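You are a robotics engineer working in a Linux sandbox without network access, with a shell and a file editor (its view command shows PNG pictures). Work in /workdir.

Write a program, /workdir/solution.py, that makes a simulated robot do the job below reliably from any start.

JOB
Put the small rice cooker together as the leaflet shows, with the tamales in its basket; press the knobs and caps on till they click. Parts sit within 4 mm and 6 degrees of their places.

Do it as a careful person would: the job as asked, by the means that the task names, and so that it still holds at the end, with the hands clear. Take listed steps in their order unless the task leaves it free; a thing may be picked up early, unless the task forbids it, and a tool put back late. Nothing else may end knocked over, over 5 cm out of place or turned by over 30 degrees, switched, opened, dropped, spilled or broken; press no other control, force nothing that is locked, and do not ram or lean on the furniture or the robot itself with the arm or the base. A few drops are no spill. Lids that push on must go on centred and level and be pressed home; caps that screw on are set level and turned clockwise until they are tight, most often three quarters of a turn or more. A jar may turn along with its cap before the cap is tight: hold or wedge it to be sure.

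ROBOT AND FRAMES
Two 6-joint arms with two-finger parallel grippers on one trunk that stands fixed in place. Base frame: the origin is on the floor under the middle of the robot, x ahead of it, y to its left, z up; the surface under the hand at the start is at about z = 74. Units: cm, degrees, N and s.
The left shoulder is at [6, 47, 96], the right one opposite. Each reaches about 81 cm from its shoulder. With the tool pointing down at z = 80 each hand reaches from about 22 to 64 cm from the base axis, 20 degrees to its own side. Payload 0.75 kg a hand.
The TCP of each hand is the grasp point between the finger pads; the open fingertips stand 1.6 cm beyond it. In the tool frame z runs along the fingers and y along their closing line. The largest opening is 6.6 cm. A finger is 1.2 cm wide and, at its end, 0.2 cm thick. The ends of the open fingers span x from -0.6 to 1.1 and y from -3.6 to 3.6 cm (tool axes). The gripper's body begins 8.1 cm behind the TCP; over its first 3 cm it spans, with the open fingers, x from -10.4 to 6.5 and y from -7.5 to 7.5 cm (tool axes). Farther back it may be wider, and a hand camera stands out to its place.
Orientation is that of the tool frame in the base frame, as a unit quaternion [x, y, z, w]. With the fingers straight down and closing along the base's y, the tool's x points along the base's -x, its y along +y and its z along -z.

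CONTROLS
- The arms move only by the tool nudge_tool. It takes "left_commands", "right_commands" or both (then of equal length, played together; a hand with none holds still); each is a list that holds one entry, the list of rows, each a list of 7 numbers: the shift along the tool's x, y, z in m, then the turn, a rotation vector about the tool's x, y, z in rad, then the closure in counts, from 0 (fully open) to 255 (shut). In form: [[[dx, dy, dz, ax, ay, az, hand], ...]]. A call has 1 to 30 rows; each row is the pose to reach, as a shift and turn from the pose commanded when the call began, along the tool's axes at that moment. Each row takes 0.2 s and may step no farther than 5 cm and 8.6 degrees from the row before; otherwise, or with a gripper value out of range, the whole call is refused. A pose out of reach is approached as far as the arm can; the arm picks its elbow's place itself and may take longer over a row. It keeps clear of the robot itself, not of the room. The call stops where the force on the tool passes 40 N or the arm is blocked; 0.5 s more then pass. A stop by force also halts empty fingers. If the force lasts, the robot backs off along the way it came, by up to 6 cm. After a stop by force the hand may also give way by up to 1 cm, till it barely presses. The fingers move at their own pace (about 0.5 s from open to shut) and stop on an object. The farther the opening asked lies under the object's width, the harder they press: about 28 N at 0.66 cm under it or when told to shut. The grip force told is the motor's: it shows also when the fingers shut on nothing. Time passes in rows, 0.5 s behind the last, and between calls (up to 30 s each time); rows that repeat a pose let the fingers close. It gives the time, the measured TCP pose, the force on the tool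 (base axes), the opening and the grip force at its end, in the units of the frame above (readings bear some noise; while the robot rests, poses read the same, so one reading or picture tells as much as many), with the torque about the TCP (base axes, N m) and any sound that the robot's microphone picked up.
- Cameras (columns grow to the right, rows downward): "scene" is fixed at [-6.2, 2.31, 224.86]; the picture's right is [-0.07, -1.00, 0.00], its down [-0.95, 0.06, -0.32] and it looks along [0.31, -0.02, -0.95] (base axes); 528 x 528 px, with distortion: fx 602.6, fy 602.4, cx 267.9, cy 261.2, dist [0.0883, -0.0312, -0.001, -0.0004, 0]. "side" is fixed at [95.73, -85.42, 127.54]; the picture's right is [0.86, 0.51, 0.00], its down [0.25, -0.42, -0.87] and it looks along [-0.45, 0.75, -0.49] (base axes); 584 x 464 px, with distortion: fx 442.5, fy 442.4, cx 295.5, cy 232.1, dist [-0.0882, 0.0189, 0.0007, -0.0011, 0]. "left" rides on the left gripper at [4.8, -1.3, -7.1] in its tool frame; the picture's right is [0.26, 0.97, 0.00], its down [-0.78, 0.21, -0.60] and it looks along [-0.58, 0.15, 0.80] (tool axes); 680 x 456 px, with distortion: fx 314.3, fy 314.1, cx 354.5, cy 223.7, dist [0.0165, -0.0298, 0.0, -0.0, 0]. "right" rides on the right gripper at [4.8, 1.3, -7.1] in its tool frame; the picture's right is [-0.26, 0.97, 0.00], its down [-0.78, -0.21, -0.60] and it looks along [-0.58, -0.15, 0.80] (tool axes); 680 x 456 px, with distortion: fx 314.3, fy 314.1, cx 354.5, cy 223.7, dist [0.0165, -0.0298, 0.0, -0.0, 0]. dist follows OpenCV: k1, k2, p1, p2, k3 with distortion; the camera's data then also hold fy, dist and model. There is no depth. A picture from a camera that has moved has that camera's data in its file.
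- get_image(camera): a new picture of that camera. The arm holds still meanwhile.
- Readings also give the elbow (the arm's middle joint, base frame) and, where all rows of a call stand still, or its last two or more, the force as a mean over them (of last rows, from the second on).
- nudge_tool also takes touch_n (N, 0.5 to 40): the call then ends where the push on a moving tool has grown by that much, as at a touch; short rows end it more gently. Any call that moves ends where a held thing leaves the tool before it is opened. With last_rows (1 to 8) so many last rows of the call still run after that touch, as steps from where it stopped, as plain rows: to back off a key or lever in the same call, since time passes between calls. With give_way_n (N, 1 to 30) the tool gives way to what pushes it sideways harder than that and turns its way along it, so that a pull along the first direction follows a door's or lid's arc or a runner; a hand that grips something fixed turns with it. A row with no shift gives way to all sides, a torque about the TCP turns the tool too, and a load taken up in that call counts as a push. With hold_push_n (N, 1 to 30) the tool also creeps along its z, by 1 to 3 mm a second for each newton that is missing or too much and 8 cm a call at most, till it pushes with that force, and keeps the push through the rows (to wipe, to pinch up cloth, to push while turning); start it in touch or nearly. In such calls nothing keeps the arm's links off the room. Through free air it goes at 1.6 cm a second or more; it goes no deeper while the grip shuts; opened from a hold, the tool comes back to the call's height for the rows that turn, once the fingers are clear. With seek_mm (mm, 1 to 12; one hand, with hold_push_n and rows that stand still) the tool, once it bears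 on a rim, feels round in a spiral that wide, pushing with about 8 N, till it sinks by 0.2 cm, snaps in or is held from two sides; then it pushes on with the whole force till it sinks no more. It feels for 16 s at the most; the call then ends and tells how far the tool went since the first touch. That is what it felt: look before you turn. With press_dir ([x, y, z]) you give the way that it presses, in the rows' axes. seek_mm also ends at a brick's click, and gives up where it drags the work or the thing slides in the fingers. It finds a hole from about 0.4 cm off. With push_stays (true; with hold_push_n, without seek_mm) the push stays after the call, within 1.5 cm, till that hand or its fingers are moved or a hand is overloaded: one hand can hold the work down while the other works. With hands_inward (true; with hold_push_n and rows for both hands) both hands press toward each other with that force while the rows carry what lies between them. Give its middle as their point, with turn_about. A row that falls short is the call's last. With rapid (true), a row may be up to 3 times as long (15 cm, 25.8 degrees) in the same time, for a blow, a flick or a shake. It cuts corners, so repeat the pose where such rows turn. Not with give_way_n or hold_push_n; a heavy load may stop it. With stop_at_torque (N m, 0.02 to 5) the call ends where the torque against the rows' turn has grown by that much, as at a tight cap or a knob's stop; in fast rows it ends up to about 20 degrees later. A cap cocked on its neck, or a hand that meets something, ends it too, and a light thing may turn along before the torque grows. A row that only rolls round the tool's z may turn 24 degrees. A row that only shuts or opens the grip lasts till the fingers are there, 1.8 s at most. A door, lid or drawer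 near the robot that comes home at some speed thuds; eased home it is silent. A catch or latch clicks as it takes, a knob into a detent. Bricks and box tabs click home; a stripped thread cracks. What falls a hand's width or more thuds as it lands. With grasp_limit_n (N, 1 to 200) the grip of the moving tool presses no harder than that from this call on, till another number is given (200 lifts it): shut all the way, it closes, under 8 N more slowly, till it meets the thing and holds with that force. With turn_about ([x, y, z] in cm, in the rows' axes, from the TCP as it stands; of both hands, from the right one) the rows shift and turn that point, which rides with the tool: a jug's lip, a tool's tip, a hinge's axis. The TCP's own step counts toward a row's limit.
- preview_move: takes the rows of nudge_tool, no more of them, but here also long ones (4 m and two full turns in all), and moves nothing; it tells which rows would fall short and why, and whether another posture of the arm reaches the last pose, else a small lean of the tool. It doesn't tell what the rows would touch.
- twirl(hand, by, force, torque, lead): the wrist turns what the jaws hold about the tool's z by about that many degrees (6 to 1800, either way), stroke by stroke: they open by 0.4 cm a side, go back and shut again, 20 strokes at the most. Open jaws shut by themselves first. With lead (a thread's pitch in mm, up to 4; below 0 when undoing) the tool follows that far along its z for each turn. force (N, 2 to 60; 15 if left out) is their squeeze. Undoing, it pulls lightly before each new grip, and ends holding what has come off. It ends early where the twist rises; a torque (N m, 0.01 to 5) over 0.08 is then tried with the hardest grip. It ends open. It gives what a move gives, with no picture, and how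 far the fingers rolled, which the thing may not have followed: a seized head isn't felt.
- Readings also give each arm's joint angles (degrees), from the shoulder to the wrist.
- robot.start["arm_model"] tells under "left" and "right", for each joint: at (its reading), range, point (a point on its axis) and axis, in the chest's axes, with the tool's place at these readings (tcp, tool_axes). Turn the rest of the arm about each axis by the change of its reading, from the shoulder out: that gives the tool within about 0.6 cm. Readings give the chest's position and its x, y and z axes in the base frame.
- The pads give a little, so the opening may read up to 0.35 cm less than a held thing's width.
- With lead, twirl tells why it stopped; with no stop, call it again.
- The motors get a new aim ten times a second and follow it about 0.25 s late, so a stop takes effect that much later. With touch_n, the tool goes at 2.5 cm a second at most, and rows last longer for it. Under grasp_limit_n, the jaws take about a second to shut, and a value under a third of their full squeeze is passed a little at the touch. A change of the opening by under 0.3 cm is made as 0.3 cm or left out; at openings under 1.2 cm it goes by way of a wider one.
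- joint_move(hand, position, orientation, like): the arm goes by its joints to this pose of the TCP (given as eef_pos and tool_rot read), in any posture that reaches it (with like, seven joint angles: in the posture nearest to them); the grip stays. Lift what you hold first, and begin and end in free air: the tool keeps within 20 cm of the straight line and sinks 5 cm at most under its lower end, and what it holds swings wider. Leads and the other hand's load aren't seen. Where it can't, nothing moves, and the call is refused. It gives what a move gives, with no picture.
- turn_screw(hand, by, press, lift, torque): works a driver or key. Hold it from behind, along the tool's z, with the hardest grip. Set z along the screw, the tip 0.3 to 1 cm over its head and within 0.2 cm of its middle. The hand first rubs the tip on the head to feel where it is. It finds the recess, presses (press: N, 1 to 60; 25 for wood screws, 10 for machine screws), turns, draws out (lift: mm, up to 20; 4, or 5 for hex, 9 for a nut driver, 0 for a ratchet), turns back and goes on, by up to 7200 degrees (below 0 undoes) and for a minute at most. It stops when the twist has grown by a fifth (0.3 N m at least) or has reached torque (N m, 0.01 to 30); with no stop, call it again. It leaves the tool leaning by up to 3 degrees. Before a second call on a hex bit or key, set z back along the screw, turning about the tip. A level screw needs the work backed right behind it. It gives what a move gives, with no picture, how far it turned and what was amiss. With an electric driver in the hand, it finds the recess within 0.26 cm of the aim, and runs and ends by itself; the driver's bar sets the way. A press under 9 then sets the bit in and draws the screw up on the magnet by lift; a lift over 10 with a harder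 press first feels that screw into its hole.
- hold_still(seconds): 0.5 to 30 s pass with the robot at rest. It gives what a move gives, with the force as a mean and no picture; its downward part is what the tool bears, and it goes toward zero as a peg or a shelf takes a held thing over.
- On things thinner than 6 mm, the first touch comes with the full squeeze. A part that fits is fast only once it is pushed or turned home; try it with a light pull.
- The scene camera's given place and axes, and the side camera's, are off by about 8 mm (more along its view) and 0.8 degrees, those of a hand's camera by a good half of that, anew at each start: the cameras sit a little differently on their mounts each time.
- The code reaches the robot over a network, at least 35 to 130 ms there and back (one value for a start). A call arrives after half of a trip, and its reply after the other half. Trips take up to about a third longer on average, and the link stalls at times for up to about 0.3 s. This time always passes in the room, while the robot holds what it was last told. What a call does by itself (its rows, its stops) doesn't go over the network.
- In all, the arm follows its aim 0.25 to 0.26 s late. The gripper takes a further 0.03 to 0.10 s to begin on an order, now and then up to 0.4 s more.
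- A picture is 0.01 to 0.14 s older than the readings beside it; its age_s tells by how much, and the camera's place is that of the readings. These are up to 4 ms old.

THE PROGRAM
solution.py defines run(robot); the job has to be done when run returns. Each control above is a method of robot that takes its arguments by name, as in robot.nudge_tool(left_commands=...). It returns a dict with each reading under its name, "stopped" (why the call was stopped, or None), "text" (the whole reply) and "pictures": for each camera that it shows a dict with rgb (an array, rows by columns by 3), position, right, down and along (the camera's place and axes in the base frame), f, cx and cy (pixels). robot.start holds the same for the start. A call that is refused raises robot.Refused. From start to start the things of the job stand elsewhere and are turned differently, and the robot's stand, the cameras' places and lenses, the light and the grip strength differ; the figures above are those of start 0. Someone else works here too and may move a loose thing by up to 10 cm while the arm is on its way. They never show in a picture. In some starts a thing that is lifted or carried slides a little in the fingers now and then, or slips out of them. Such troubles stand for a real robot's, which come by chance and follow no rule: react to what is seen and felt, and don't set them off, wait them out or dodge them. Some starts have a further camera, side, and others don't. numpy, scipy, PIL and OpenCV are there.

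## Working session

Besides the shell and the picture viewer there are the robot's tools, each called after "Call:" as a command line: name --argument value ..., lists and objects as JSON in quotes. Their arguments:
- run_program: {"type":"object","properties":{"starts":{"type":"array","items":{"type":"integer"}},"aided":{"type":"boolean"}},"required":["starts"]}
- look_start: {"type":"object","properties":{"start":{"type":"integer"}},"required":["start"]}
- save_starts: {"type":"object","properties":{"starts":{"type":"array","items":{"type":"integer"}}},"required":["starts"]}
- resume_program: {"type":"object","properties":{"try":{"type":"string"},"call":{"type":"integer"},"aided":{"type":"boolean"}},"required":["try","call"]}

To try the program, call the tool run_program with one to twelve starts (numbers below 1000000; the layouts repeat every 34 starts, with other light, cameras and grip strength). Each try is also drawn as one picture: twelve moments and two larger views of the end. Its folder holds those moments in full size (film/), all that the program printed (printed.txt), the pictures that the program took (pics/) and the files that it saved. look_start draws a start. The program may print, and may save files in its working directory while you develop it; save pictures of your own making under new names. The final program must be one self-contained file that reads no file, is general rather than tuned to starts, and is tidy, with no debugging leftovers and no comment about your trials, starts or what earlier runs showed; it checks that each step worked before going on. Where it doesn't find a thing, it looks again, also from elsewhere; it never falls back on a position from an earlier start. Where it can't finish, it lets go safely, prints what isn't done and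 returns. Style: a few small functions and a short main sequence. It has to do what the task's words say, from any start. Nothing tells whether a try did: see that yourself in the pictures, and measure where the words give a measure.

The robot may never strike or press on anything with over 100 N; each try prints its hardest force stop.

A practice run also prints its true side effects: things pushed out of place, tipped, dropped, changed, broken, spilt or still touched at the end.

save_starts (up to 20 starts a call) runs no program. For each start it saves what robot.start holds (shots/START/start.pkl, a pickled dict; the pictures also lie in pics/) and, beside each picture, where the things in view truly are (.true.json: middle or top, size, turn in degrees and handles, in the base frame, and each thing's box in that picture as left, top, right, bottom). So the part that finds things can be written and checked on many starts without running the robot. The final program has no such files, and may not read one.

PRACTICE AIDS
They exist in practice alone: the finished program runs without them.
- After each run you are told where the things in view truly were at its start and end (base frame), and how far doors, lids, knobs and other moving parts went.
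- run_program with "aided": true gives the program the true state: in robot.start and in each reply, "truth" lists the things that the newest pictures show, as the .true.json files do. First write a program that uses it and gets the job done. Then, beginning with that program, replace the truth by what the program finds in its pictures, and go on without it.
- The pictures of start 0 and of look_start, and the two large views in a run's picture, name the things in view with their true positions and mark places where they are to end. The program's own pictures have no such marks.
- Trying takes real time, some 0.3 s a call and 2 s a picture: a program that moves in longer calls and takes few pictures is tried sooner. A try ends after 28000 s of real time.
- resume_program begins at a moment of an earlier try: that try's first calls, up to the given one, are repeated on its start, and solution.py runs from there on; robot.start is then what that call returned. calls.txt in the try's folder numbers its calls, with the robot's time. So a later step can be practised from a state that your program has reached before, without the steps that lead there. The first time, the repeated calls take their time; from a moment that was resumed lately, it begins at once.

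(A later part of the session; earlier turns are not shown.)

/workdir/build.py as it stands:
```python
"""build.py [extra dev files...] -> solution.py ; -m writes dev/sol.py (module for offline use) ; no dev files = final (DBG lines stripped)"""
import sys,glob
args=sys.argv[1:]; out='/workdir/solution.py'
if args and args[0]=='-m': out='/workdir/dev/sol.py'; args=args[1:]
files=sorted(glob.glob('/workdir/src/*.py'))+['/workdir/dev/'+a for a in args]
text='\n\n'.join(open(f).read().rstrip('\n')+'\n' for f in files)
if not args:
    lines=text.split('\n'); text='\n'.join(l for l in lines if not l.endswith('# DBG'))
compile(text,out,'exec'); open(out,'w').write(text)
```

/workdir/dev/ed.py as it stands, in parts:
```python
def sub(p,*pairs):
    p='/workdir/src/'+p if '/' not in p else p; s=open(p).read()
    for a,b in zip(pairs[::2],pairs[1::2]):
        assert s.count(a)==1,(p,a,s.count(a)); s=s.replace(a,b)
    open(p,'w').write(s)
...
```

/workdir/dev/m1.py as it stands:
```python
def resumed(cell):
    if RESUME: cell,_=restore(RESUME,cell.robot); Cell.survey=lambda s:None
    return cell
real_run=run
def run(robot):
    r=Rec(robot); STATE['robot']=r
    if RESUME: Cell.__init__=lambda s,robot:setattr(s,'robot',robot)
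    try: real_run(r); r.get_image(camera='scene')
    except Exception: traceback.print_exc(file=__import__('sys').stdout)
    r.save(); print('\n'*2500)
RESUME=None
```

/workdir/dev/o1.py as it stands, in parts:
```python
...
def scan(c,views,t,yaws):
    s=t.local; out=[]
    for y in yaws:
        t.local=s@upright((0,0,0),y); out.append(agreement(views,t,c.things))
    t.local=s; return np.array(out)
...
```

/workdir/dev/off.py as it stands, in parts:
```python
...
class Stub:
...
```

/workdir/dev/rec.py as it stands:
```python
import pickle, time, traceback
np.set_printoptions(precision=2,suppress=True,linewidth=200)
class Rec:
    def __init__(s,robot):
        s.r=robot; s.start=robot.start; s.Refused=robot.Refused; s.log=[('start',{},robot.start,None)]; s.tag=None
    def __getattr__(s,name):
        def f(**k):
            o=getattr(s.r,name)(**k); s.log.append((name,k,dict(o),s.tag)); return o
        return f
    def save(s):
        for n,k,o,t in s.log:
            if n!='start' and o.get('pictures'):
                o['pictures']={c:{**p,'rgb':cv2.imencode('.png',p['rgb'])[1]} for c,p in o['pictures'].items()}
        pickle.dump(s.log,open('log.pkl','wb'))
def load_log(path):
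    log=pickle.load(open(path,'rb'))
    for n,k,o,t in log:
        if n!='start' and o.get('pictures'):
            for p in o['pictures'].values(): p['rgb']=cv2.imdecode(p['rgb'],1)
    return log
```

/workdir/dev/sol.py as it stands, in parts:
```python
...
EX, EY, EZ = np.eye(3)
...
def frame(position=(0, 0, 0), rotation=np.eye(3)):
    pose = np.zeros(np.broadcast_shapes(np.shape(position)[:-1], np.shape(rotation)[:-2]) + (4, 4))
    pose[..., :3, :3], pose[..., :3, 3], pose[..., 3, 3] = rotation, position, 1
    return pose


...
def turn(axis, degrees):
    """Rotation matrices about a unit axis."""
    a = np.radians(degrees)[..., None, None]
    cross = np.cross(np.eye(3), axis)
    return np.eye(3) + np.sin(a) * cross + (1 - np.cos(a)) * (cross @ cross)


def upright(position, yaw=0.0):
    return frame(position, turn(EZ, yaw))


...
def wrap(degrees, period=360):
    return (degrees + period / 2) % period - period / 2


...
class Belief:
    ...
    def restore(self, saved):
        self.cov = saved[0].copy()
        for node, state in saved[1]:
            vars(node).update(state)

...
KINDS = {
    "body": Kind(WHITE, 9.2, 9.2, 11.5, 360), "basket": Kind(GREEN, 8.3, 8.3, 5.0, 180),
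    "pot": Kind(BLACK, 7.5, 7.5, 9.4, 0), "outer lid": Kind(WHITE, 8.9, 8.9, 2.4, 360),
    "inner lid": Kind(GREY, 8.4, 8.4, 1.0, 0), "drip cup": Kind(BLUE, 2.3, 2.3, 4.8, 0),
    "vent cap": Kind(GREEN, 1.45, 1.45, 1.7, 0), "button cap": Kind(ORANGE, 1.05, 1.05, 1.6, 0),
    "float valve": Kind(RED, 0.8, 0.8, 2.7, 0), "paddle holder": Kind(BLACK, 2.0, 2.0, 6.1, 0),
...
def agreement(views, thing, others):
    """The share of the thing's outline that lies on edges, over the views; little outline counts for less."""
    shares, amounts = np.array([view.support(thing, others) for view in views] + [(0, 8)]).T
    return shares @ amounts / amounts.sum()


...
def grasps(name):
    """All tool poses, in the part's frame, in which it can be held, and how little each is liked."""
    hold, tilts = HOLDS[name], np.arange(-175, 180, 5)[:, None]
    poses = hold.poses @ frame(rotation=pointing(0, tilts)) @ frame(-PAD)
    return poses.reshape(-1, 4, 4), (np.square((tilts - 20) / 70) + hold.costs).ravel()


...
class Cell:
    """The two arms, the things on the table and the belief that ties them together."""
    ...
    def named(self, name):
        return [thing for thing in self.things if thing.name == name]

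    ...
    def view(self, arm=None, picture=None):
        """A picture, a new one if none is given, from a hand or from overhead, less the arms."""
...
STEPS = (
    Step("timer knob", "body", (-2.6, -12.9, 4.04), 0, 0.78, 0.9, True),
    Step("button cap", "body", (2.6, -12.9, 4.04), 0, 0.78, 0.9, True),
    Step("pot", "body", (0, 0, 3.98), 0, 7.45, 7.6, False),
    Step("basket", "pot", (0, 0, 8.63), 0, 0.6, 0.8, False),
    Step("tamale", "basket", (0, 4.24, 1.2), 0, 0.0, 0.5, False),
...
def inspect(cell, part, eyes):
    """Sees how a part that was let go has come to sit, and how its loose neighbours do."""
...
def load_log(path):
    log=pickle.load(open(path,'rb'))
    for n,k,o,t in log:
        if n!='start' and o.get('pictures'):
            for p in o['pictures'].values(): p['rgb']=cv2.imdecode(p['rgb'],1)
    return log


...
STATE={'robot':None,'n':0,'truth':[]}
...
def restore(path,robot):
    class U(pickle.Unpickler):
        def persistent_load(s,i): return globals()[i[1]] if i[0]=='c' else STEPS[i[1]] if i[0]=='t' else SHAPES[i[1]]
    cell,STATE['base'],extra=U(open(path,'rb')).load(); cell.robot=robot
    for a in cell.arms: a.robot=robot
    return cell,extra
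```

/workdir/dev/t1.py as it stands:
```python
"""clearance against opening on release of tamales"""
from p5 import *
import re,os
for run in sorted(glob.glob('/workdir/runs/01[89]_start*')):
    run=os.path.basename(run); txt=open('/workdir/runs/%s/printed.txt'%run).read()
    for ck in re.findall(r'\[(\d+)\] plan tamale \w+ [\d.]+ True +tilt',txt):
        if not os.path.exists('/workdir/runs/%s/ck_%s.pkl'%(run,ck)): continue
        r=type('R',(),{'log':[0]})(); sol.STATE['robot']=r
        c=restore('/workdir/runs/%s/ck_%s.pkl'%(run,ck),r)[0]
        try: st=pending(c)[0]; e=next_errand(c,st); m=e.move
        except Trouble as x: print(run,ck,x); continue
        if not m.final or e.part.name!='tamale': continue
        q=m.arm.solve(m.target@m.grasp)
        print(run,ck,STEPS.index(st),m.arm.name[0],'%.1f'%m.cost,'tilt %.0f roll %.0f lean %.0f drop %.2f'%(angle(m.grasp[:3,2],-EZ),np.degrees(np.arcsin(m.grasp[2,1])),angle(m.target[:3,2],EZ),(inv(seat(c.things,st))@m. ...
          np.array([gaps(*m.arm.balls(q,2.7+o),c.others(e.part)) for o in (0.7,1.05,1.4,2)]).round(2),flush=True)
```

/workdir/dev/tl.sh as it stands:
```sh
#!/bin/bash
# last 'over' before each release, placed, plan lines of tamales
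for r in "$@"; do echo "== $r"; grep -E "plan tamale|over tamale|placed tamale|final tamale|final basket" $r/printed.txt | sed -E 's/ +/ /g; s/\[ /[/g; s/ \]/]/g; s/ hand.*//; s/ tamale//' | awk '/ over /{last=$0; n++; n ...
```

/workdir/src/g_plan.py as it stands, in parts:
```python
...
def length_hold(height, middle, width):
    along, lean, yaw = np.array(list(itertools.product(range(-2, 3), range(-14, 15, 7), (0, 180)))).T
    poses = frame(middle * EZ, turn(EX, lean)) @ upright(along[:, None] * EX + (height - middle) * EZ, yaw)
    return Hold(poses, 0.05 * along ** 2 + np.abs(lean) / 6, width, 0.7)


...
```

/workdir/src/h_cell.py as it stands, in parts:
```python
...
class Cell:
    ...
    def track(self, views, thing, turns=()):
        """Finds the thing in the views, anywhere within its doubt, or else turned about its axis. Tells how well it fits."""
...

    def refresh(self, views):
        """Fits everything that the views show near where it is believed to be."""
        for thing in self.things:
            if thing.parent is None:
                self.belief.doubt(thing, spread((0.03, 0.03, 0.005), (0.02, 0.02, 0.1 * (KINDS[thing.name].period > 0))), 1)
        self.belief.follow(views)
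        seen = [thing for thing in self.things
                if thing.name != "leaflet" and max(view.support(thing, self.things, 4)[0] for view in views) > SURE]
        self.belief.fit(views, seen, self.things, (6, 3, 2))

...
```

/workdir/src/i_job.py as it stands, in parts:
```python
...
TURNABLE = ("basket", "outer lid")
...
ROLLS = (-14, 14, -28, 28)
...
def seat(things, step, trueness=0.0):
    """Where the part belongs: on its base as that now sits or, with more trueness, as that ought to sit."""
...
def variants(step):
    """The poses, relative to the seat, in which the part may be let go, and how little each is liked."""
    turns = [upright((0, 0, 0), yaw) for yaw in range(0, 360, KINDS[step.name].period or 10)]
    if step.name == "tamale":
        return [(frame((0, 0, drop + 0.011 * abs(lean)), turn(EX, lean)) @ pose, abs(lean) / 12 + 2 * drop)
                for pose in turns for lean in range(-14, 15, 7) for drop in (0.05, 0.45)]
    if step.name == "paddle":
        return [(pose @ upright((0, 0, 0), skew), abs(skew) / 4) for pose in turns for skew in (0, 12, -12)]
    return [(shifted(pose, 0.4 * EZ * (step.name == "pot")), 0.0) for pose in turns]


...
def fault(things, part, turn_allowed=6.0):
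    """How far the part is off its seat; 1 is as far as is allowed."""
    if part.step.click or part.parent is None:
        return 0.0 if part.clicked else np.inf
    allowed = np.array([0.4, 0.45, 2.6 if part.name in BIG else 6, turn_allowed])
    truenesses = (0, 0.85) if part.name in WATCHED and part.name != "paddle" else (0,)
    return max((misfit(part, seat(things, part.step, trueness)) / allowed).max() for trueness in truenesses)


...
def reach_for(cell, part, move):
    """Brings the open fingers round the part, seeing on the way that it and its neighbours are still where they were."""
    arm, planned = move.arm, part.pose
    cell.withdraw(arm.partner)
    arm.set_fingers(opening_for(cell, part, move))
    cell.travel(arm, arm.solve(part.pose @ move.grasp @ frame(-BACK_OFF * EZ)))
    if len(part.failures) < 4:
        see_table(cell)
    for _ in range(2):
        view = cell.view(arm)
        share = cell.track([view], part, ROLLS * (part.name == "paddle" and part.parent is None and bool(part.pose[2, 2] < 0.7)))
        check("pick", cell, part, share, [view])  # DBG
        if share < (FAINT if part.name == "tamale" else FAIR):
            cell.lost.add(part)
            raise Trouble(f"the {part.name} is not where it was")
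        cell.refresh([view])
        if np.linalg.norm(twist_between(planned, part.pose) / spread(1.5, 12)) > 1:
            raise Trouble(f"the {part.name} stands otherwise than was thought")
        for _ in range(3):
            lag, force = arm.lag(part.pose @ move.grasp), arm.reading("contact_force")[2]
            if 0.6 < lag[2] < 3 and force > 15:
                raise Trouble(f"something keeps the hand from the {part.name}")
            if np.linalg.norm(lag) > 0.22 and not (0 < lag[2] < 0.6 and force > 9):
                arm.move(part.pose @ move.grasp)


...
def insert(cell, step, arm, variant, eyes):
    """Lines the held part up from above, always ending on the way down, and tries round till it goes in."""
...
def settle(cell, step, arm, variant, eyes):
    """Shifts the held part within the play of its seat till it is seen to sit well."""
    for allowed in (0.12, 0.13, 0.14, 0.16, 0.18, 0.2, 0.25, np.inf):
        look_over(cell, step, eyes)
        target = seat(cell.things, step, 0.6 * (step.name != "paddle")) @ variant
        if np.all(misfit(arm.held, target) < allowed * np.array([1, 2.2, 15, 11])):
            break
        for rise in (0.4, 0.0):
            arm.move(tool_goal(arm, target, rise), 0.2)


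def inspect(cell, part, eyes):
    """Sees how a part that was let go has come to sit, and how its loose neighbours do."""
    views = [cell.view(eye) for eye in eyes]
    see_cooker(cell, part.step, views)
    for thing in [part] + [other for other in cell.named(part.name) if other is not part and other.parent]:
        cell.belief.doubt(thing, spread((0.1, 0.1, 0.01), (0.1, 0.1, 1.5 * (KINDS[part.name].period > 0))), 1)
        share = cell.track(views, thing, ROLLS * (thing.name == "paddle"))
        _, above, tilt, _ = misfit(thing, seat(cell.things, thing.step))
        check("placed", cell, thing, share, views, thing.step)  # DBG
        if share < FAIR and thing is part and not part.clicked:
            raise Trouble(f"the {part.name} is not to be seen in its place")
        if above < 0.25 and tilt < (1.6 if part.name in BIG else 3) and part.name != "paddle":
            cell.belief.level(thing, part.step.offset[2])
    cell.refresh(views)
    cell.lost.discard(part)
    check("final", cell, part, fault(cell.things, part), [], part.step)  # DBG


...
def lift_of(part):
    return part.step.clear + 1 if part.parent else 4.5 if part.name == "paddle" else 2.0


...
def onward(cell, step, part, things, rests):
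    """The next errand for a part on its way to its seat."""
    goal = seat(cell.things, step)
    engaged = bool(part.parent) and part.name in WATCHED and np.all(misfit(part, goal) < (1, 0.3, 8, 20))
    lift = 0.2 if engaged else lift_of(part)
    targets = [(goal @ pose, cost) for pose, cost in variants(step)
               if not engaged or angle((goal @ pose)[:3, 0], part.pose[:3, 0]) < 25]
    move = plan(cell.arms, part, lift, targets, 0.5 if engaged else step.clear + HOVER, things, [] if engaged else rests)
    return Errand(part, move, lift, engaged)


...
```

```bash
cd /workdir/dev; cat > o2.py <<'EOF'
"""yaw scan of basket / outer lid in the inspection views"""
from o1 import *
for R in sys.argv[1:]:
  for run in sorted(glob.glob('/workdir/runs/%s_start*'%R)):
    run=os.path.basename(run); txt=open('/workdir/runs/%s/printed.txt'%run).read(); log=load_log('/workdir/runs/%s/log.pkl'%run)
    for name in ('basket',):
      for m in re.finditer(r'\[(\d+)\] final %s.* dy(-?\d+)'%name,txt):
        r=Stub(log); r.log=[0]; sol.STATE['robot']=r; i=int(m[1])
        c=restore('/workdir/runs/%s/ck_%s.pkl'%(run,i),r)[0]; t=c.named(name)[0]
        vs=[c.view(c.arms[log[j][1]['camera']=='right'],log[j][2]['pictures'][log[j][1]['camera']]) for j in (i-1,i)]
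        P=KINDS[name].period; yaws=np.arange(-P//2,P//2,2); s=scan(c,vs,t,yaws); b=s.argmax()
        print(run.ljust(13),name,' | dy %3s best %4d %.2f at0 %.2f other %.2f'%(m[2],yaws[b],s[b],s[len(s)//2],s[np.abs(wrap(yaws-yaws[b],P))>7].max()),flush=True)
EOF
export OMP_NUM_THREADS=1; (python o2.py 018 017 > /tmp/a.txt 2>&1 &); python o2.py 023 019 2>&1; sleep 4; cat /tmp/a.txt
```

```text
023_start100  basket  | dy  -1 best    0 0.73 at0 0.73 other 0.65
023_start104  basket  | dy   1 best   -2 0.69 at0 0.69 other 0.64
023_start81   basket  | dy  -0 best    0 0.73 at0 0.73 other 0.66
023_start82   basket  | dy   2 best   -2 0.70 at0 0.70 other 0.65
023_start83   basket  | dy  -0 best    0 0.71 at0 0.71 other 0.66
023_start93   basket  | dy   0 best    0 0.71 at0 0.71 other 0.64
023_start94   basket  | dy   6 best   -6 0.67 at0 0.64 other 0.63
023_start94   basket  | dy   2 best   -2 0.71 at0 0.68 other 0.64
023_start94   basket  | dy   0 best    0 0.71 at0 0.71 other 0.64
023_start95   basket  | dy  -0 best    0 0.70 at0 0.70 other 0.63
019_start14   basket  | dy  -0 best    0 0.69 at0 0.69 other 0.63
019_start16   basket  | dy   0 best    0 0.69 at0 0.69 other 0.62
019_start16   basket  | dy  -0 best    2 0.69 at0 0.69 other 0.62
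019_start18   basket  | dy   1 best    0 0.74 at0 0.74 other 0.68
019_start25   basket  | dy  -0 best    0 0.74 at0 0.74 other 0.66
019_start26   basket  | dy  -3 best    4 0.63 at0 0.62 other 0.59
019_start26   basket  | dy  -1 best    0 0.65 at0 0.65 other 0.61
019_start27   basket  | dy  -0 best    0 0.71 at0 0.71 other 0.65
019_start28   basket  | dy   0 best    0 0.77 at0 0.77 other 0.69
019_start6    basket  | dy   0 best    0 0.67 at0 0.67 other 0.61
018_start13   basket  | dy  -0 best    2 0.68 at0 0.67 other 0.64
018_start16   basket  | dy  -0 best    0 0.69 at0 0.69 other 0.61
018_start22   basket  | dy  -1 best    2 0.66 at0 0.66 other 0.62
018_start24   basket  | dy   0 best    0 0.67 at0 0.67 other 0.62
018_start3    basket  | dy   1 best    0 0.72 at0 0.72 other 0.65
018_start31   basket  | dy   1 best    0 0.72 at0 0.72 other 0.66
018_start51   basket  | dy  -0 best    0 0.77 at0 0.77 other 0.70
018_start70   basket  | dy   1 best    0 0.72 at0 0.72 other 0.67
017_start10   basket  | dy  -0 best    0 0.73 at0 0.73 other 0.66
017_start15   basket  | dy  -0 best    0 0.74 at0 0.74 other 0.67
017_start17   basket  | dy   0 best   -2 0.69 at0 0.69 other 0.64
017_start2    basket  | dy   1 best   -2 0.71 at0 0.70 other 0.66
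017_start32   basket  | dy  -0 best    0 0.70 at0 0.70 other 0.63
017_start38   basket  | dy   0 best    0 0.69 at0 0.69 other 0.62
017_start40   basket  | dy  -0 best    2 0.66 at0 0.66 other 0.62
017_start7    basket  | dy  -2 best    0 0.64 at0 0.64 other 0.60
```

```bash
cd /workdir/dev; cat > /tmp/e3.py <<'EOF'
import sys; sys.path.insert(0,'/workdir/dev')
from ed import *
sub('h_cell.py','''    def refresh(self, views):''','''    def orient(self, views, thing):
        """Turns a round thing about its axis to where its ribs or holes fit best."""
        start, period = thing.local, KINDS[thing.name].period

        def score(yaw):
            thing.local = start @ upright((0, 0, 0), yaw)
            return agreement(views, thing, self.things) - 0.01 * abs(yaw) ** 0.3

        thing.local = start @ upright((0, 0, 0), max(np.arange(-period / 2, period / 2, 2), key=score))

    def refresh(self, views):''')
sub('i_job.py','''    for _ in range(2):
        view = cell.view(arm)
        share = cell.track([view], part, ROLLS * (part.name == "paddle" and part.parent is None and bool(part.pose[2, 2] < 0.7)))
''','''    for close in (False, True):
        view = cell.view(arm)
        share = cell.track([view], part, ROLLS if part.name == "paddle" and part.pose[2, 2] < 0.7 else ())
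        if part.name in TURNABLE and not close:
            cell.orient([view], part)
''','''        share = cell.track(views, thing, ROLLS * (thing.name == "paddle"))
''','''        share = cell.track(views, thing, ROLLS if thing.name == "paddle" else ())
        if thing.name in TURNABLE:
            cell.orient(views, thing)
''','''        return [(frame((0, 0, drop + 0.011 * abs(lean)), turn(EX, lean)) @ pose, abs(lean) / 12 + 2 * drop)
                for pose in turns for lean in range(-14, 15, 7) for drop in (0.05, 0.45)]''','''        return [(frame(drop * EZ, turn(EX, lean)) @ pose, abs(lean) / 7)
                for pose in turns for lean, drop in ((0, 0.4), (7, 0.2), (-7, 0.2), (14, 0.25), (-14, 0.25))]''',
'truenesses = (0, 0.85) if','truenesses = (0, 0.9) if',
'seat(cell.things, step, 0.6 * (step.name != "paddle"))','seat(cell.things, step, 0.5 * (step.name != "paddle"))',
'    lift = 0.2 if engaged else lift_of(part)\n','    lift = lift_of(part) if not engaged else 0.8 if part.name == "tamale" else 0.2\n')
sub('g_plan.py','np.abs(lean) / 6','np.abs(lean) / 9')
EOF
python /tmp/e3.py; cd ..; python build.py -m rec.py dbg.py; cd dev; sed -i 's#01\[89\]_start#0[12][93]_start#; s#for o in (0.7,1.05,1.4,2)#for o in (0.7,1.4)#' t1.py; OMP_NUM_THREADS=1 timeout 570 python t1.py
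```

```text
019_start14 164 4 l 3.4 tilt 41 roll 7 lean 0 drop 0.40 [0.39 0.12]
019_start14 203 4 r 3.2 tilt 36 roll -7 lean 0 drop 0.40 [0.55 0.3 ]
019_start14 249 6 l 1.2 tilt 35 roll 0 lean 0 drop 0.40 [0.5  0.24]
019_start16 200 4 l 0.9 tilt 25 roll 0 lean 0 drop 0.40 [0.52 0.24]
019_start16 231 5 l 0.9 tilt 20 roll 0 lean 0 drop 0.40 [0.51 0.24]
019_start16 260 6 l 0.8 tilt 20 roll 0 lean 0 drop 0.40 [0.63 0.3 ]
019_start18 189 4 l 1.7 tilt 30 roll 0 lean 0 drop 0.40 [0.42 0.12]
019_start18 257 5 l 0.9 tilt 10 roll 0 lean 0 drop 0.40 [0.59 0.36]
019_start18 305 6 l 1.2 tilt 15 roll 0 lean 0 drop 0.40 [0.52 0.2 ]
019_start25 162 4 l 4.2 tilt 42 roll 14 lean 0 drop 0.40 [0.42 0.26]
019_start25 210 5 l 2.5 tilt 35 roll 0 lean 7 drop 0.20 [0.38 0.23]
019_start25 267 6 r 0.9 tilt 30 roll 0 lean 0 drop 0.40 [0.58 0.26]
019_start26 227 4 r 2.3 tilt 35 roll 0 lean 7 drop 0.20 [0.4  0.29]
019_start26 256 5 l 2.2 tilt 35 roll 0 lean 7 drop 0.20 [0.38 0.2 ]
019_start26 301 6 r 1.1 tilt 25 roll 0 lean 0 drop 0.40 [0.49 0.16]
019_start27 170 4 l 4.0 tilt 35 roll 0 lean 14 drop 0.25 [0.2  0.13]
019_start27 215 5 l 2.6 tilt 25 roll 0 lean 0 drop 0.40 [0.43 0.14]
019_start28 156 4 r 2.2 tilt 30 roll 0 lean 7 drop 0.20 [0.4  0.36]
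019_start28 187 5 r 1.1 tilt 15 roll 0 lean 0 drop 0.40 [0.53 0.29]
019_start28 215 6 l 1.7 tilt 40 roll 0 lean 0 drop 0.40 [0.49 0.22]
019_start6 195 4 l 0.8 tilt 20 roll 0 lean 0 drop 0.40 [0.51 0.27]
019_start6 222 5 l 0.9 tilt 15 roll 0 lean 0 drop 0.40 [0.57 0.31]
019_start6 253 6 l 0.8 tilt 20 roll 0 lean 0 drop 0.40 [0.61 0.29]
023_start100 182 4 r 3.7 tilt 42 roll -14 lean 0 drop 0.40 [0.43 0.27]
023_start100 273 5 l 2.3 tilt 36 roll -7 lean 0 drop 0.40 [0.46 0.2 ]
023_start100 395 6 r 1.3 tilt 25 roll 0 lean 0 drop 0.40 [0.49 0.16]
023_start104 227 4 l 0.8 tilt 15 roll 0 lean 0 drop 0.40 [0.61 0.37]
023_start104 256 5 l 0.9 tilt 15 roll 0 lean 0 drop 0.40 [0.51 0.27]
023_start104 295 6 l 1.4 tilt 0 roll 0 lean 0 drop 0.40 [0.68 0.36]
023_start81 197 4 l 1.7 tilt 30 roll 0 lean 0 drop 0.40 [0.42 0.12]
023_start81 224 5 l 0.8 tilt 15 roll 0 lean 0 drop 0.40 [0.52 0.29]
023_start81 252 6 l 4.8 tilt 40 roll 0 lean 0 drop 0.40 [0.32 0.07]
023_start82 187 4 r 4.6 tilt 42 roll -14 lean 0 drop 0.40 [0.43 0.27]
023_start82 256 5 r 0.8 tilt 15 roll 0 lean 0 drop 0.40 [0.52 0.28]
023_start82 302 6 r 0.9 tilt 20 roll 0 lean 0 drop 0.40 [0.62 0.29]
023_start83 151 4 r 2.0 tilt 20 roll 0 lean 7 drop 0.20 [0.43 0.39]
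023_start83 178 5 l 2.0 tilt 30 roll 0 lean 0 drop 0.40 [0.4  0.09]
023_start83 206 6 l 1.6 tilt 40 roll 0 lean 0 drop 0.40 [0.53 0.25]
023_start93 166 4 l 4.1 tilt 42 roll 14 lean 0 drop 0.40 [0.43 0.28]
023_start93 266 5 l 2.5 tilt 41 roll -7 lean 0 drop 0.40 [0.56 0.26]
023_start93 313 6 r 0.9 tilt 30 roll 0 lean 0 drop 0.40 [0.52 0.2 ]
023_start94 219 4 r 2.3 tilt 35 roll 0 lean 7 drop 0.20 [0.4  0.29]
023_start94 265 5 l 2.2 tilt 35 roll 0 lean 7 drop 0.20 [0.38 0.2 ]
023_start94 278 5 l 2.6 tilt 35 roll 0 lean 0 drop 0.40 [ 0.33 -0.  ]
023_start94 327 6 l 4.0 tilt 41 roll -7 lean 0 drop 0.40 [0.43 0.17]
023_start95 151 4 l 4.0 tilt 40 roll 0 lean 14 drop 0.25 [0.21 0.13]
023_start95 227 5 l 2.4 tilt 36 roll -7 lean 0 drop 0.40 [0.46 0.2 ]
023_start95 302 6 l 2.9 tilt 40 roll 0 lean 0 drop 0.40 [0.46 0.19]
```

```bash
cd /workdir; cat >> dev/m1.py <<'EOF'
STOP=7
if STOP:
    all_pending=pending
    def pending(cell): return [s for s in all_pending(cell) if STEPS.index(s)<STOP]
EOF
python build.py rec.py dbg.py m1.py
```

```text
(no output)
```

Call:
run_program --starts '[139,150,160,161,162,163,167,168]' --aided true

```text
start 139: the program ran to its end; ended at 547 s after 384 calls; force stops 0; side effects: none; picture: runs/024_start139/film.png
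truly, at the start (base frame, cm): small cooker body middle [52.9, 3.3, 79.7], turned -89.0 degrees; small inner pot middle [61.6, 26.6, 79.1], turned -86.0 degrees; steamer basket middle [60.2, -21.2, 76.9], turned -90.0 degrees; tamale middle [39.6, 21.6, 75.5], turned -86.0 degrees; tamale middle [44.7, 21.9, 75.5], turned -86.0 degrees; tamale middle [49.7, 22.3, 75.5], turned -86.0 degrees; inner lid middle [43.0, -43.3, 77.0], turned 160.0 degrees; outer lid middle [45.3, 38.9, 76.4], turned -86.0 degrees; float valve middle [42.1, 55.5, 75.3], turned 54.0 degrees; drip cup middle [37.5, -18.5, 76.8], turned -136.0 degrees; paddle holder middle [45.8, -17.5, 77.4], turned -90.0 degrees; rice paddle middle [76.2, -40.1, 82.5], turned 160.0 degrees; lid knob middle [61.6, 43.8, 75.5], turned 89.0 degrees; vent cap middle [63.3, -48.7, 74.8], turned -131.0 degrees; timer knob middle [36.2, -5.7, 74.9], turned 125.0 degrees; button cap middle [68.7, 38.4, 75.2], turned 32.0 degrees
truly, at the end (base frame, cm): small cooker body middle [53.0, 3.3, 79.7], turned -89.0 degrees; small inner pot middle [55.5, 3.3, 82.7], turned -177.0 degrees; steamer basket middle [55.3, 3.3, 89.1], turned -90.0 degrees; tamale middle [55.5, 3.2, 89.0], turned -91.0 degrees; tamale middle [59.6, 3.3, 89.0], turned -90.0 degrees; tamale middle [51.2, 3.2, 89.0], turned -89.0 degrees; inner lid middle [43.0, -43.3, 77.0], turned 160.0 degrees; outer lid middle [45.3, 38.9, 76.4], turned -86.0 degrees; float valve middle [42.1, 55.5, 75.3], turned 54.0 degrees; drip cup middle [37.5, -18.5, 76.8], turned -136.0 degrees; paddle holder middle [45.8, -17.5, 77.4], turned -90.0 degrees; rice paddle middle [76.2, -40.1, 82.5], turned 160.0 degrees; lid knob middle [61.6, 43.8, 75.5], turned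 89.0 degrees; vent cap middle [63.3, -48.7, 74.8], turned -131.0 degrees; timer knob middle [42.7, 5.6, 78.9], turned 86.0 degrees; button cap middle [42.8, 0.4, 78.8], turned 43.0 degrees

start 150: the program ran to its end; ended at 534 s after 341 calls; force stops 0; side effects: none; picture: runs/024_start150/film.png
truly, at the start (base frame, cm): small cooker body middle [47.4, -1.9, 79.7], turned -90.0 degrees; small inner pot middle [56.2, 26.9, 79.1], turned -173.0 degrees; steamer basket middle [62.3, -25.7, 76.9], turned -85.0 degrees; tamale middle [31.4, 14.6, 75.5], turned -42.0 degrees; tamale middle [38.2, 18.5, 75.5], turned -90.0 degrees; tamale middle [43.3, 18.5, 75.5], turned -90.0 degrees; inner lid middle [38.3, -44.1, 77.0], turned 101.0 degrees; outer lid middle [36.8, 41.5, 76.3], turned 93.0 degrees; float valve middle [67.2, 37.2, 75.3], turned -96.0 degrees; drip cup middle [39.3, -25.0, 76.8], turned -85.0 degrees; paddle holder middle [52.8, -41.3, 77.4], turned -166.0 degrees; rice paddle middle [49.2, -57.0, 74.9], turned -15.0 degrees; lid knob middle [59.8, 53.1, 75.1], turned -143.0 degrees; vent cap middle [67.8, -43.8, 74.8], turned 50.0 degrees; timer knob middle [31.0, -1.7, 74.9], turned 128.0 degrees; button cap middle [54.9, 44.1, 75.2], turned -165.0 degrees
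truly, at the end (base frame, cm): small cooker body middle [47.4, -2.0, 79.7], turned -90.0 degrees; small inner pot middle [50.1, -2.1, 82.7], turned 98.0 degrees; steamer basket middle [50.2, -2.0, 89.1], turned -90.0 degrees; tamale middle [50.2, -2.1, 89.0], turned -90.0 degrees; tamale middle [54.5, -2.0, 89.0], turned -90.0 degrees; tamale middle [46.1, -2.0, 89.0], turned -89.0 degrees; inner lid middle [38.3, -44.1, 77.0], turned 101.0 degrees; outer lid middle [36.8, 41.5, 76.3], turned 93.0 degrees; float valve middle [67.2, 37.2, 75.3], turned -96.0 degrees; drip cup middle [39.3, -25.0, 76.8], turned -86.0 degrees; paddle holder middle [52.8, -41.3, 77.4], turned -166.0 degrees; rice paddle middle [49.2, -57.0, 74.9], turned -15.0 degrees; lid knob middle [59.8, 53.1, 75.1], turned -143.0 degrees; vent cap middle [67.8, -43.8, 74.8], turned 50.0 degrees; timer knob middle [37.2, 0.5, 78.9], turned 49.0 degrees; button cap middle [37.2, -4.7, 78.8], turned 105.0 degrees

start 160: the program ran to its end; ended at 528 s after 342 calls; force stops 0; side effects: none; picture: runs/024_start160/film.png
truly, at the start (base frame, cm): small cooker body middle [53.0, 4.9, 79.7], turned -89.0 degrees; small inner pot middle [60.4, 27.0, 79.1], turned -90.0 degrees; steamer basket middle [71.8, -19.9, 76.9], turned -111.0 degrees; tamale middle [35.4, 17.9, 75.4], turned 61.0 degrees; tamale middle [43.2, 23.5, 75.5], turned -90.0 degrees; tamale middle [48.3, 23.5, 75.5], turned -90.0 degrees; inner lid middle [52.7, -45.3, 76.9], turned -95.0 degrees; outer lid middle [45.0, 40.4, 76.4], turned -90.0 degrees; float valve middle [64.9, 52.1, 75.3], turned -100.0 degrees; drip cup middle [35.4, -7.4, 76.4], turned 94.0 degrees; paddle holder middle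 [34.8, 5.4, 77.0], turned 64.0 degrees; rice paddle middle [45.9, -16.9, 82.9], turned 143.0 degrees; lid knob middle [61.0, 46.7, 75.5], turned 93.0 degrees; vent cap middle [44.3, -31.9, 75.2], turned -142.0 degrees; timer knob middle [55.5, -14.7, 75.3], turned 86.0 degrees; button cap middle [45.9, 56.3, 74.8], turned 46.0 degrees
truly, at the end (base frame, cm): small cooker body middle [52.9, 4.8, 79.7], turned -88.0 degrees; small inner pot middle [55.3, 4.7, 82.7], turned -179.0 degrees; steamer basket middle [55.2, 4.6, 89.1], turned -88.0 degrees; tamale middle [59.5, 4.8, 89.0], turned 91.0 degrees; tamale middle [55.4, 4.7, 89.0], turned -88.0 degrees; tamale middle [51.2, 4.6, 89.0], turned -88.0 degrees; inner lid middle [52.7, -45.3, 76.9], turned -95.0 degrees; outer lid middle [45.0, 40.4, 76.4], turned -90.0 degrees; float valve middle [64.9, 52.1, 75.3], turned -100.0 degrees; drip cup middle [35.4, -7.4, 76.4], turned 94.0 degrees; paddle holder middle [34.8, 5.4, 77.0], turned 64.0 degrees; rice paddle middle [45.9, -16.9, 82.9], turned 143.0 degrees; lid knob middle [61.0, 46.7, 75.5], turned 93.0 degrees; vent cap middle [44.3, -31.9, 75.2], turned -142.0 degrees; timer knob middle [42.6, 7.0, 78.9], turned -39.0 degrees; button cap middle [42.8, 1.8, 78.8], turned -43.0 degrees

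start 161: the program ran to its end; ended at 543 s after 345 calls; force stops 0; side effects: none; picture: runs/024_start161/film.png
truly, at the start (base frame, cm): small cooker body middle [47.8, -3.1, 79.7], turned -90.0 degrees; small inner pot middle [54.7, 23.4, 79.1], turned -91.0 degrees; steamer basket middle [55.4, -28.3, 76.9], turned -87.0 degrees; tamale middle [54.1, 35.4, 75.5], turned -12.0 degrees; tamale middle [37.5, 20.1, 75.5], turned -91.0 degrees; tamale middle [42.6, 20.0, 75.5], turned -91.0 degrees; inner lid middle [36.8, -45.8, 77.0], turned 8.0 degrees; outer lid middle [39.4, 37.0, 76.4], turned -91.0 degrees; float valve middle [55.4, 39.0, 75.2], turned -111.0 degrees; drip cup middle [32.8, -25.8, 76.8], turned -63.0 degrees; paddle holder middle [40.1, -28.9, 77.4], turned -73.0 degrees; rice paddle middle [69.1, -13.3, 82.5], turned 17.0 degrees; lid knob middle [59.4, 41.9, 75.5], turned -91.0 degrees; vent cap middle [63.8, -51.1, 75.1], turned -44.0 degrees; timer knob middle [30.8, -10.4, 74.9], turned 125.0 degrees; button cap middle [68.0, 48.3, 74.8], turned 174.0 degrees
truly, at the end (base frame, cm): small cooker body middle [47.8, -3.1, 79.7], turned -90.0 degrees; small inner pot middle [50.5, -3.2, 82.7], turned -179.0 degrees; steamer basket middle [50.6, -3.2, 89.1], turned -90.0 degrees; tamale middle [50.5, -3.1, 89.0], turned 91.0 degrees; tamale middle [54.9, -2.9, 89.0], turned -90.0 degrees; tamale middle [46.3, -3.2, 89.0], turned -89.0 degrees; inner lid middle [36.8, -45.8, 77.0], turned 8.0 degrees; outer lid middle [39.4, 37.0, 76.4], turned -91.0 degrees; float valve middle [55.4, 39.0, 75.2], turned -111.0 degrees; drip cup middle [32.8, -25.8, 76.8], turned -63.0 degrees; paddle holder middle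 [40.1, -28.9, 77.4], turned -73.0 degrees; rice paddle middle [69.1, -13.3, 82.5], turned 17.0 degrees; lid knob middle [59.4, 41.9, 75.5], turned -91.0 degrees; vent cap middle [63.8, -51.1, 75.1], turned -45.0 degrees; timer knob middle [37.6, -0.6, 78.9], turned 35.0 degrees; button cap middle [37.6, -5.8, 78.8], turned 125.0 degrees

start 162: the program ran to its end; ended at 606 s after 401 calls; force stops 0; side effects: none; picture: runs/024_start162/film.png
truly, at the start (base frame, cm): small cooker body middle [46.9, -3.3, 79.7], turned -87.0 degrees; small inner pot middle [55.4, 22.0, 79.1], turned -90.0 degrees; steamer basket middle [58.5, -35.6, 76.9], turned 61.0 degrees; tamale middle [30.8, 5.5, 75.1], turned 85.0 degrees; tamale middle [36.4, 20.7, 75.5], turned -104.0 degrees; tamale middle [62.1, 36.4, 75.5], turned -97.0 degrees; inner lid middle [34.4, -48.5, 77.0], turned 164.0 degrees; outer lid middle [40.0, 35.4, 76.4], turned -90.0 degrees; float valve middle [51.4, 42.9, 75.7], turned 136.0 degrees; drip cup middle [39.8, -33.5, 76.8], turned -57.0 degrees; paddle holder middle [44.3, -26.6, 77.4], turned -166.0 degrees; rice paddle middle [51.5, -59.3, 74.9], turned -26.0 degrees; lid knob middle [54.2, 54.6, 75.1], turned -158.0 degrees; vent cap middle [67.3, -12.1, 74.8], turned 48.0 degrees; timer knob middle [30.1, -10.9, 74.9], turned -79.0 degrees; button cap middle [27.9, 33.0, 74.8], turned -72.0 degrees
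truly, at the end (base frame, cm): small cooker body middle [46.9, -3.3, 79.7], turned -87.0 degrees; small inner pot middle [49.6, -3.3, 82.7], turned -178.0 degrees; steamer basket middle [49.7, -3.3, 89.1], turned 92.0 degrees; tamale middle [53.9, -3.1, 89.0], turned 92.0 degrees; tamale middle [45.6, -3.5, 89.0], turned -87.0 degrees; tamale middle [49.7, -3.4, 89.0], turned -88.0 degrees; inner lid middle [34.4, -48.5, 77.0], turned 164.0 degrees; outer lid middle [40.0, 35.4, 76.4], turned -90.0 degrees; float valve middle [51.4, 42.9, 75.7], turned 136.0 degrees; drip cup middle [39.8, -33.5, 76.8], turned -57.0 degrees; paddle holder middle [44.3, -26.6, 77.4], turned -166.0 degrees; rice paddle middle [51.5, -59.3, 74.9], turned -26.0 degrees; lid knob middle [54.2, 54.6, 75.1], turned -158.0 degrees; vent cap middle [67.3, -12.1, 74.8], turned 48.0 degrees; timer knob middle [36.6, -1.3, 78.9], turned -166.0 degrees; button cap middle [36.8, -6.5, 78.8], turned -129.0 degrees

start 163: the program ran to its end; ended at 540 s after 362 calls; force stops 0; side effects: none; picture: runs/024_start163/film.png
truly, at the start (base frame, cm): small cooker body middle [52.4, 3.1, 79.7], turned -90.0 degrees; small inner pot middle [60.4, 27.0, 79.1], turned -90.0 degrees; steamer basket middle [59.5, -19.2, 76.9], turned -175.0 degrees; tamale middle [36.6, 25.1, 75.5], turned 136.0 degrees; tamale middle [43.2, 23.5, 75.5], turned -90.0 degrees; tamale middle [34.9, 9.3, 75.1], turned 115.0 degrees; inner lid middle [47.4, -46.1, 76.9], turned 32.0 degrees; outer lid middle [45.0, 40.4, 76.4], turned -90.0 degrees; float valve middle [67.2, 44.6, 75.7], turned 94.0 degrees; drip cup middle [41.6, -23.4, 76.8], turned 6.0 degrees; paddle holder middle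 [45.5, -14.7, 77.4], turned 95.0 degrees; rice paddle middle [58.3, -51.8, 74.9], turned -19.0 degrees; lid knob middle [63.6, 55.8, 75.1], turned 117.0 degrees; vent cap middle [74.3, -43.2, 74.8], turned -169.0 degrees; timer knob middle [35.2, -15.4, 75.2], turned 146.0 degrees; pot mat middle [52.4, 34.0, 74.7], turned -90.0 degrees
truly, at the end (base frame, cm): small cooker body middle [52.4, 3.1, 79.7], turned -90.0 degrees; small inner pot middle [55.0, 3.0, 82.7], turned -178.0 degrees; steamer basket middle [54.9, 3.0, 89.1], turned -90.0 degrees; tamale middle [50.7, 3.2, 89.0], turned -90.0 degrees; tamale middle [59.3, 2.9, 89.0], turned -90.0 degrees; tamale middle [54.9, 2.9, 89.0], turned 89.0 degrees; inner lid middle [47.4, -46.1, 76.9], turned 32.0 degrees; outer lid middle [45.0, 40.4, 76.4], turned -90.0 degrees; float valve middle [67.2, 44.6, 75.7], turned 94.0 degrees; drip cup middle [41.6, -23.4, 76.8], turned 6.0 degrees; paddle holder middle [45.5, -14.7, 77.4], turned 95.0 degrees; rice paddle middle [58.3, -51.8, 74.9], turned -19.0 degrees; lid knob middle [63.6, 55.8, 75.1], turned 117.0 degrees; vent cap middle [74.3, -43.2, 74.8], turned -169.0 degrees; timer knob middle [42.2, 5.5, 78.9], turned 56.0 degrees; button cap middle [42.2, 0.3, 78.8], turned 131.0 degrees

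start 167: the program ran to its end; ended at 659 s after 378 calls; force stops 0; side effects: none; picture: runs/024_start167/film.png
truly, at the start (base frame, cm): small cooker body middle [48.8, -2.3, 79.7], turned -101.0 degrees; small inner pot middle [55.4, 22.0, 79.1], turned -90.0 degrees; steamer basket middle [55.2, -26.2, 76.9], turned -90.0 degrees; tamale middle [33.1, 18.5, 75.5], turned -90.0 degrees; tamale middle [38.2, 18.5, 75.5], turned -90.0 degrees; tamale middle [43.3, 18.5, 75.5], turned -90.0 degrees; inner lid middle [36.0, -48.8, 77.0], turned -128.0 degrees; outer lid middle [40.0, 35.4, 76.4], turned -90.0 degrees; float valve middle [65.4, 46.8, 75.3], turned -78.0 degrees; drip cup middle [29.2, -23.3, 76.4], turned -160.0 degrees; paddle holder middle [71.2, -14.7, 77.0], turned 130.0 degrees; rice paddle middle [73.1, -45.4, 82.5], turned 162.0 degrees; lid knob middle [62.1, 37.0, 75.5], turned -15.0 degrees; vent cap middle [68.5, -22.4, 74.8], turned -85.0 degrees; timer knob middle [30.5, 0.7, 74.9], turned 24.0 degrees; button cap middle [34.3, 50.3, 74.8], turned -93.0 degrees
truly, at the end (base frame, cm): small cooker body middle [46.7, -3.7, 79.7], turned -111.0 degrees; small inner pot middle [49.1, -4.7, 82.7], turned 158.0 degrees; steamer basket middle [49.1, -4.6, 89.1], turned -111.0 degrees; tamale middle [52.9, -6.2, 89.0], turned -110.0 degrees; tamale middle [49.2, -4.7, 89.0], turned -111.0 degrees; tamale middle [45.2, -3.3, 89.0], turned -113.0 degrees; inner lid middle [36.0, -48.8, 77.0], turned -128.0 degrees; outer lid middle [40.0, 35.4, 76.4], turned -90.0 degrees; float valve middle [65.4, 46.8, 75.3], turned -78.0 degrees; drip cup middle [29.2, -23.3, 76.4], turned -160.0 degrees; paddle holder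 middle [71.2, -14.7, 77.0], turned 130.0 degrees; rice paddle middle [73.1, -45.4, 82.5], turned 162.0 degrees; lid knob middle [62.1, 37.0, 75.5], turned -15.0 degrees; vent cap middle [68.5, -22.4, 74.8], turned -85.0 degrees; timer knob middle [38.1, 2.3, 78.9], turned -37.0 degrees; button cap middle [36.2, -2.6, 78.8], turned 157.0 degrees

start 168: the program ran to its end; ended at 451 s after 281 calls; force stops 0; side effects: none; picture: runs/024_start168/film.png
truly, at the start (base frame, cm): small cooker body middle [48.5, -1.3, 79.7], turned -90.0 degrees; small inner pot middle [55.1, 21.0, 79.1], turned -91.0 degrees; steamer basket middle [53.8, -25.7, 76.9], turned -87.0 degrees; tamale middle [31.5, 19.8, 75.5], turned -71.0 degrees; tamale middle [60.4, 33.3, 75.5], turned 144.0 degrees; tamale middle [30.4, -10.2, 75.1], turned 107.0 degrees; inner lid middle [47.1, -47.2, 77.0], turned -7.0 degrees; outer lid middle [39.9, 34.6, 76.4], turned -91.0 degrees; float valve middle [47.3, 47.0, 75.3], turned 76.0 degrees; drip cup middle [29.3, -37.4, 76.7], turned 110.0 degrees; paddle holder middle [40.2, -33.5, 77.4], turned 54.0 degrees; rice paddle middle [72.7, -44.2, 74.9], turned -82.0 degrees; lid knob middle [62.0, 41.4, 75.5], turned -155.0 degrees; vent cap middle [70.7, -53.6, 74.8], turned 156.0 degrees; timer knob middle [39.7, -27.8, 75.3], turned 9.0 degrees; button cap middle [52.6, 53.3, 74.8], turned -124.0 degrees
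truly, at the end (base frame, cm): small cooker body middle [48.4, -1.3, 79.7], turned -90.0 degrees; small inner pot middle [51.0, -1.4, 82.7], turned -179.0 degrees; steamer basket middle [50.9, -1.5, 89.1], turned -89.0 degrees; tamale middle [51.1, -1.5, 89.0], turned 91.0 degrees; tamale middle [46.8, -1.4, 89.0], turned 91.0 degrees; tamale middle [55.1, -1.3, 89.0], turned 91.0 degrees; inner lid middle [47.1, -47.2, 77.0], turned -7.0 degrees; outer lid middle [39.9, 34.6, 76.4], turned -91.0 degrees; float valve middle [47.3, 47.0, 75.3], turned 76.0 degrees; drip cup middle [29.3, -37.4, 76.7], turned 110.0 degrees; paddle holder middle [40.2, -33.5, 77.4], turned 54.0 degrees; rice paddle middle [72.7, -44.2, 74.9], turned -82.0 degrees; lid knob middle [62.0, 41.4, 75.5], turned -155.0 degrees; vent cap middle [70.7, -53.6, 74.8], turned 156.0 degrees; timer knob middle [38.2, 1.1, 78.9], turned 39.0 degrees; button cap middle [38.3, -4.1, 78.8], turned 146.0 degrees
```

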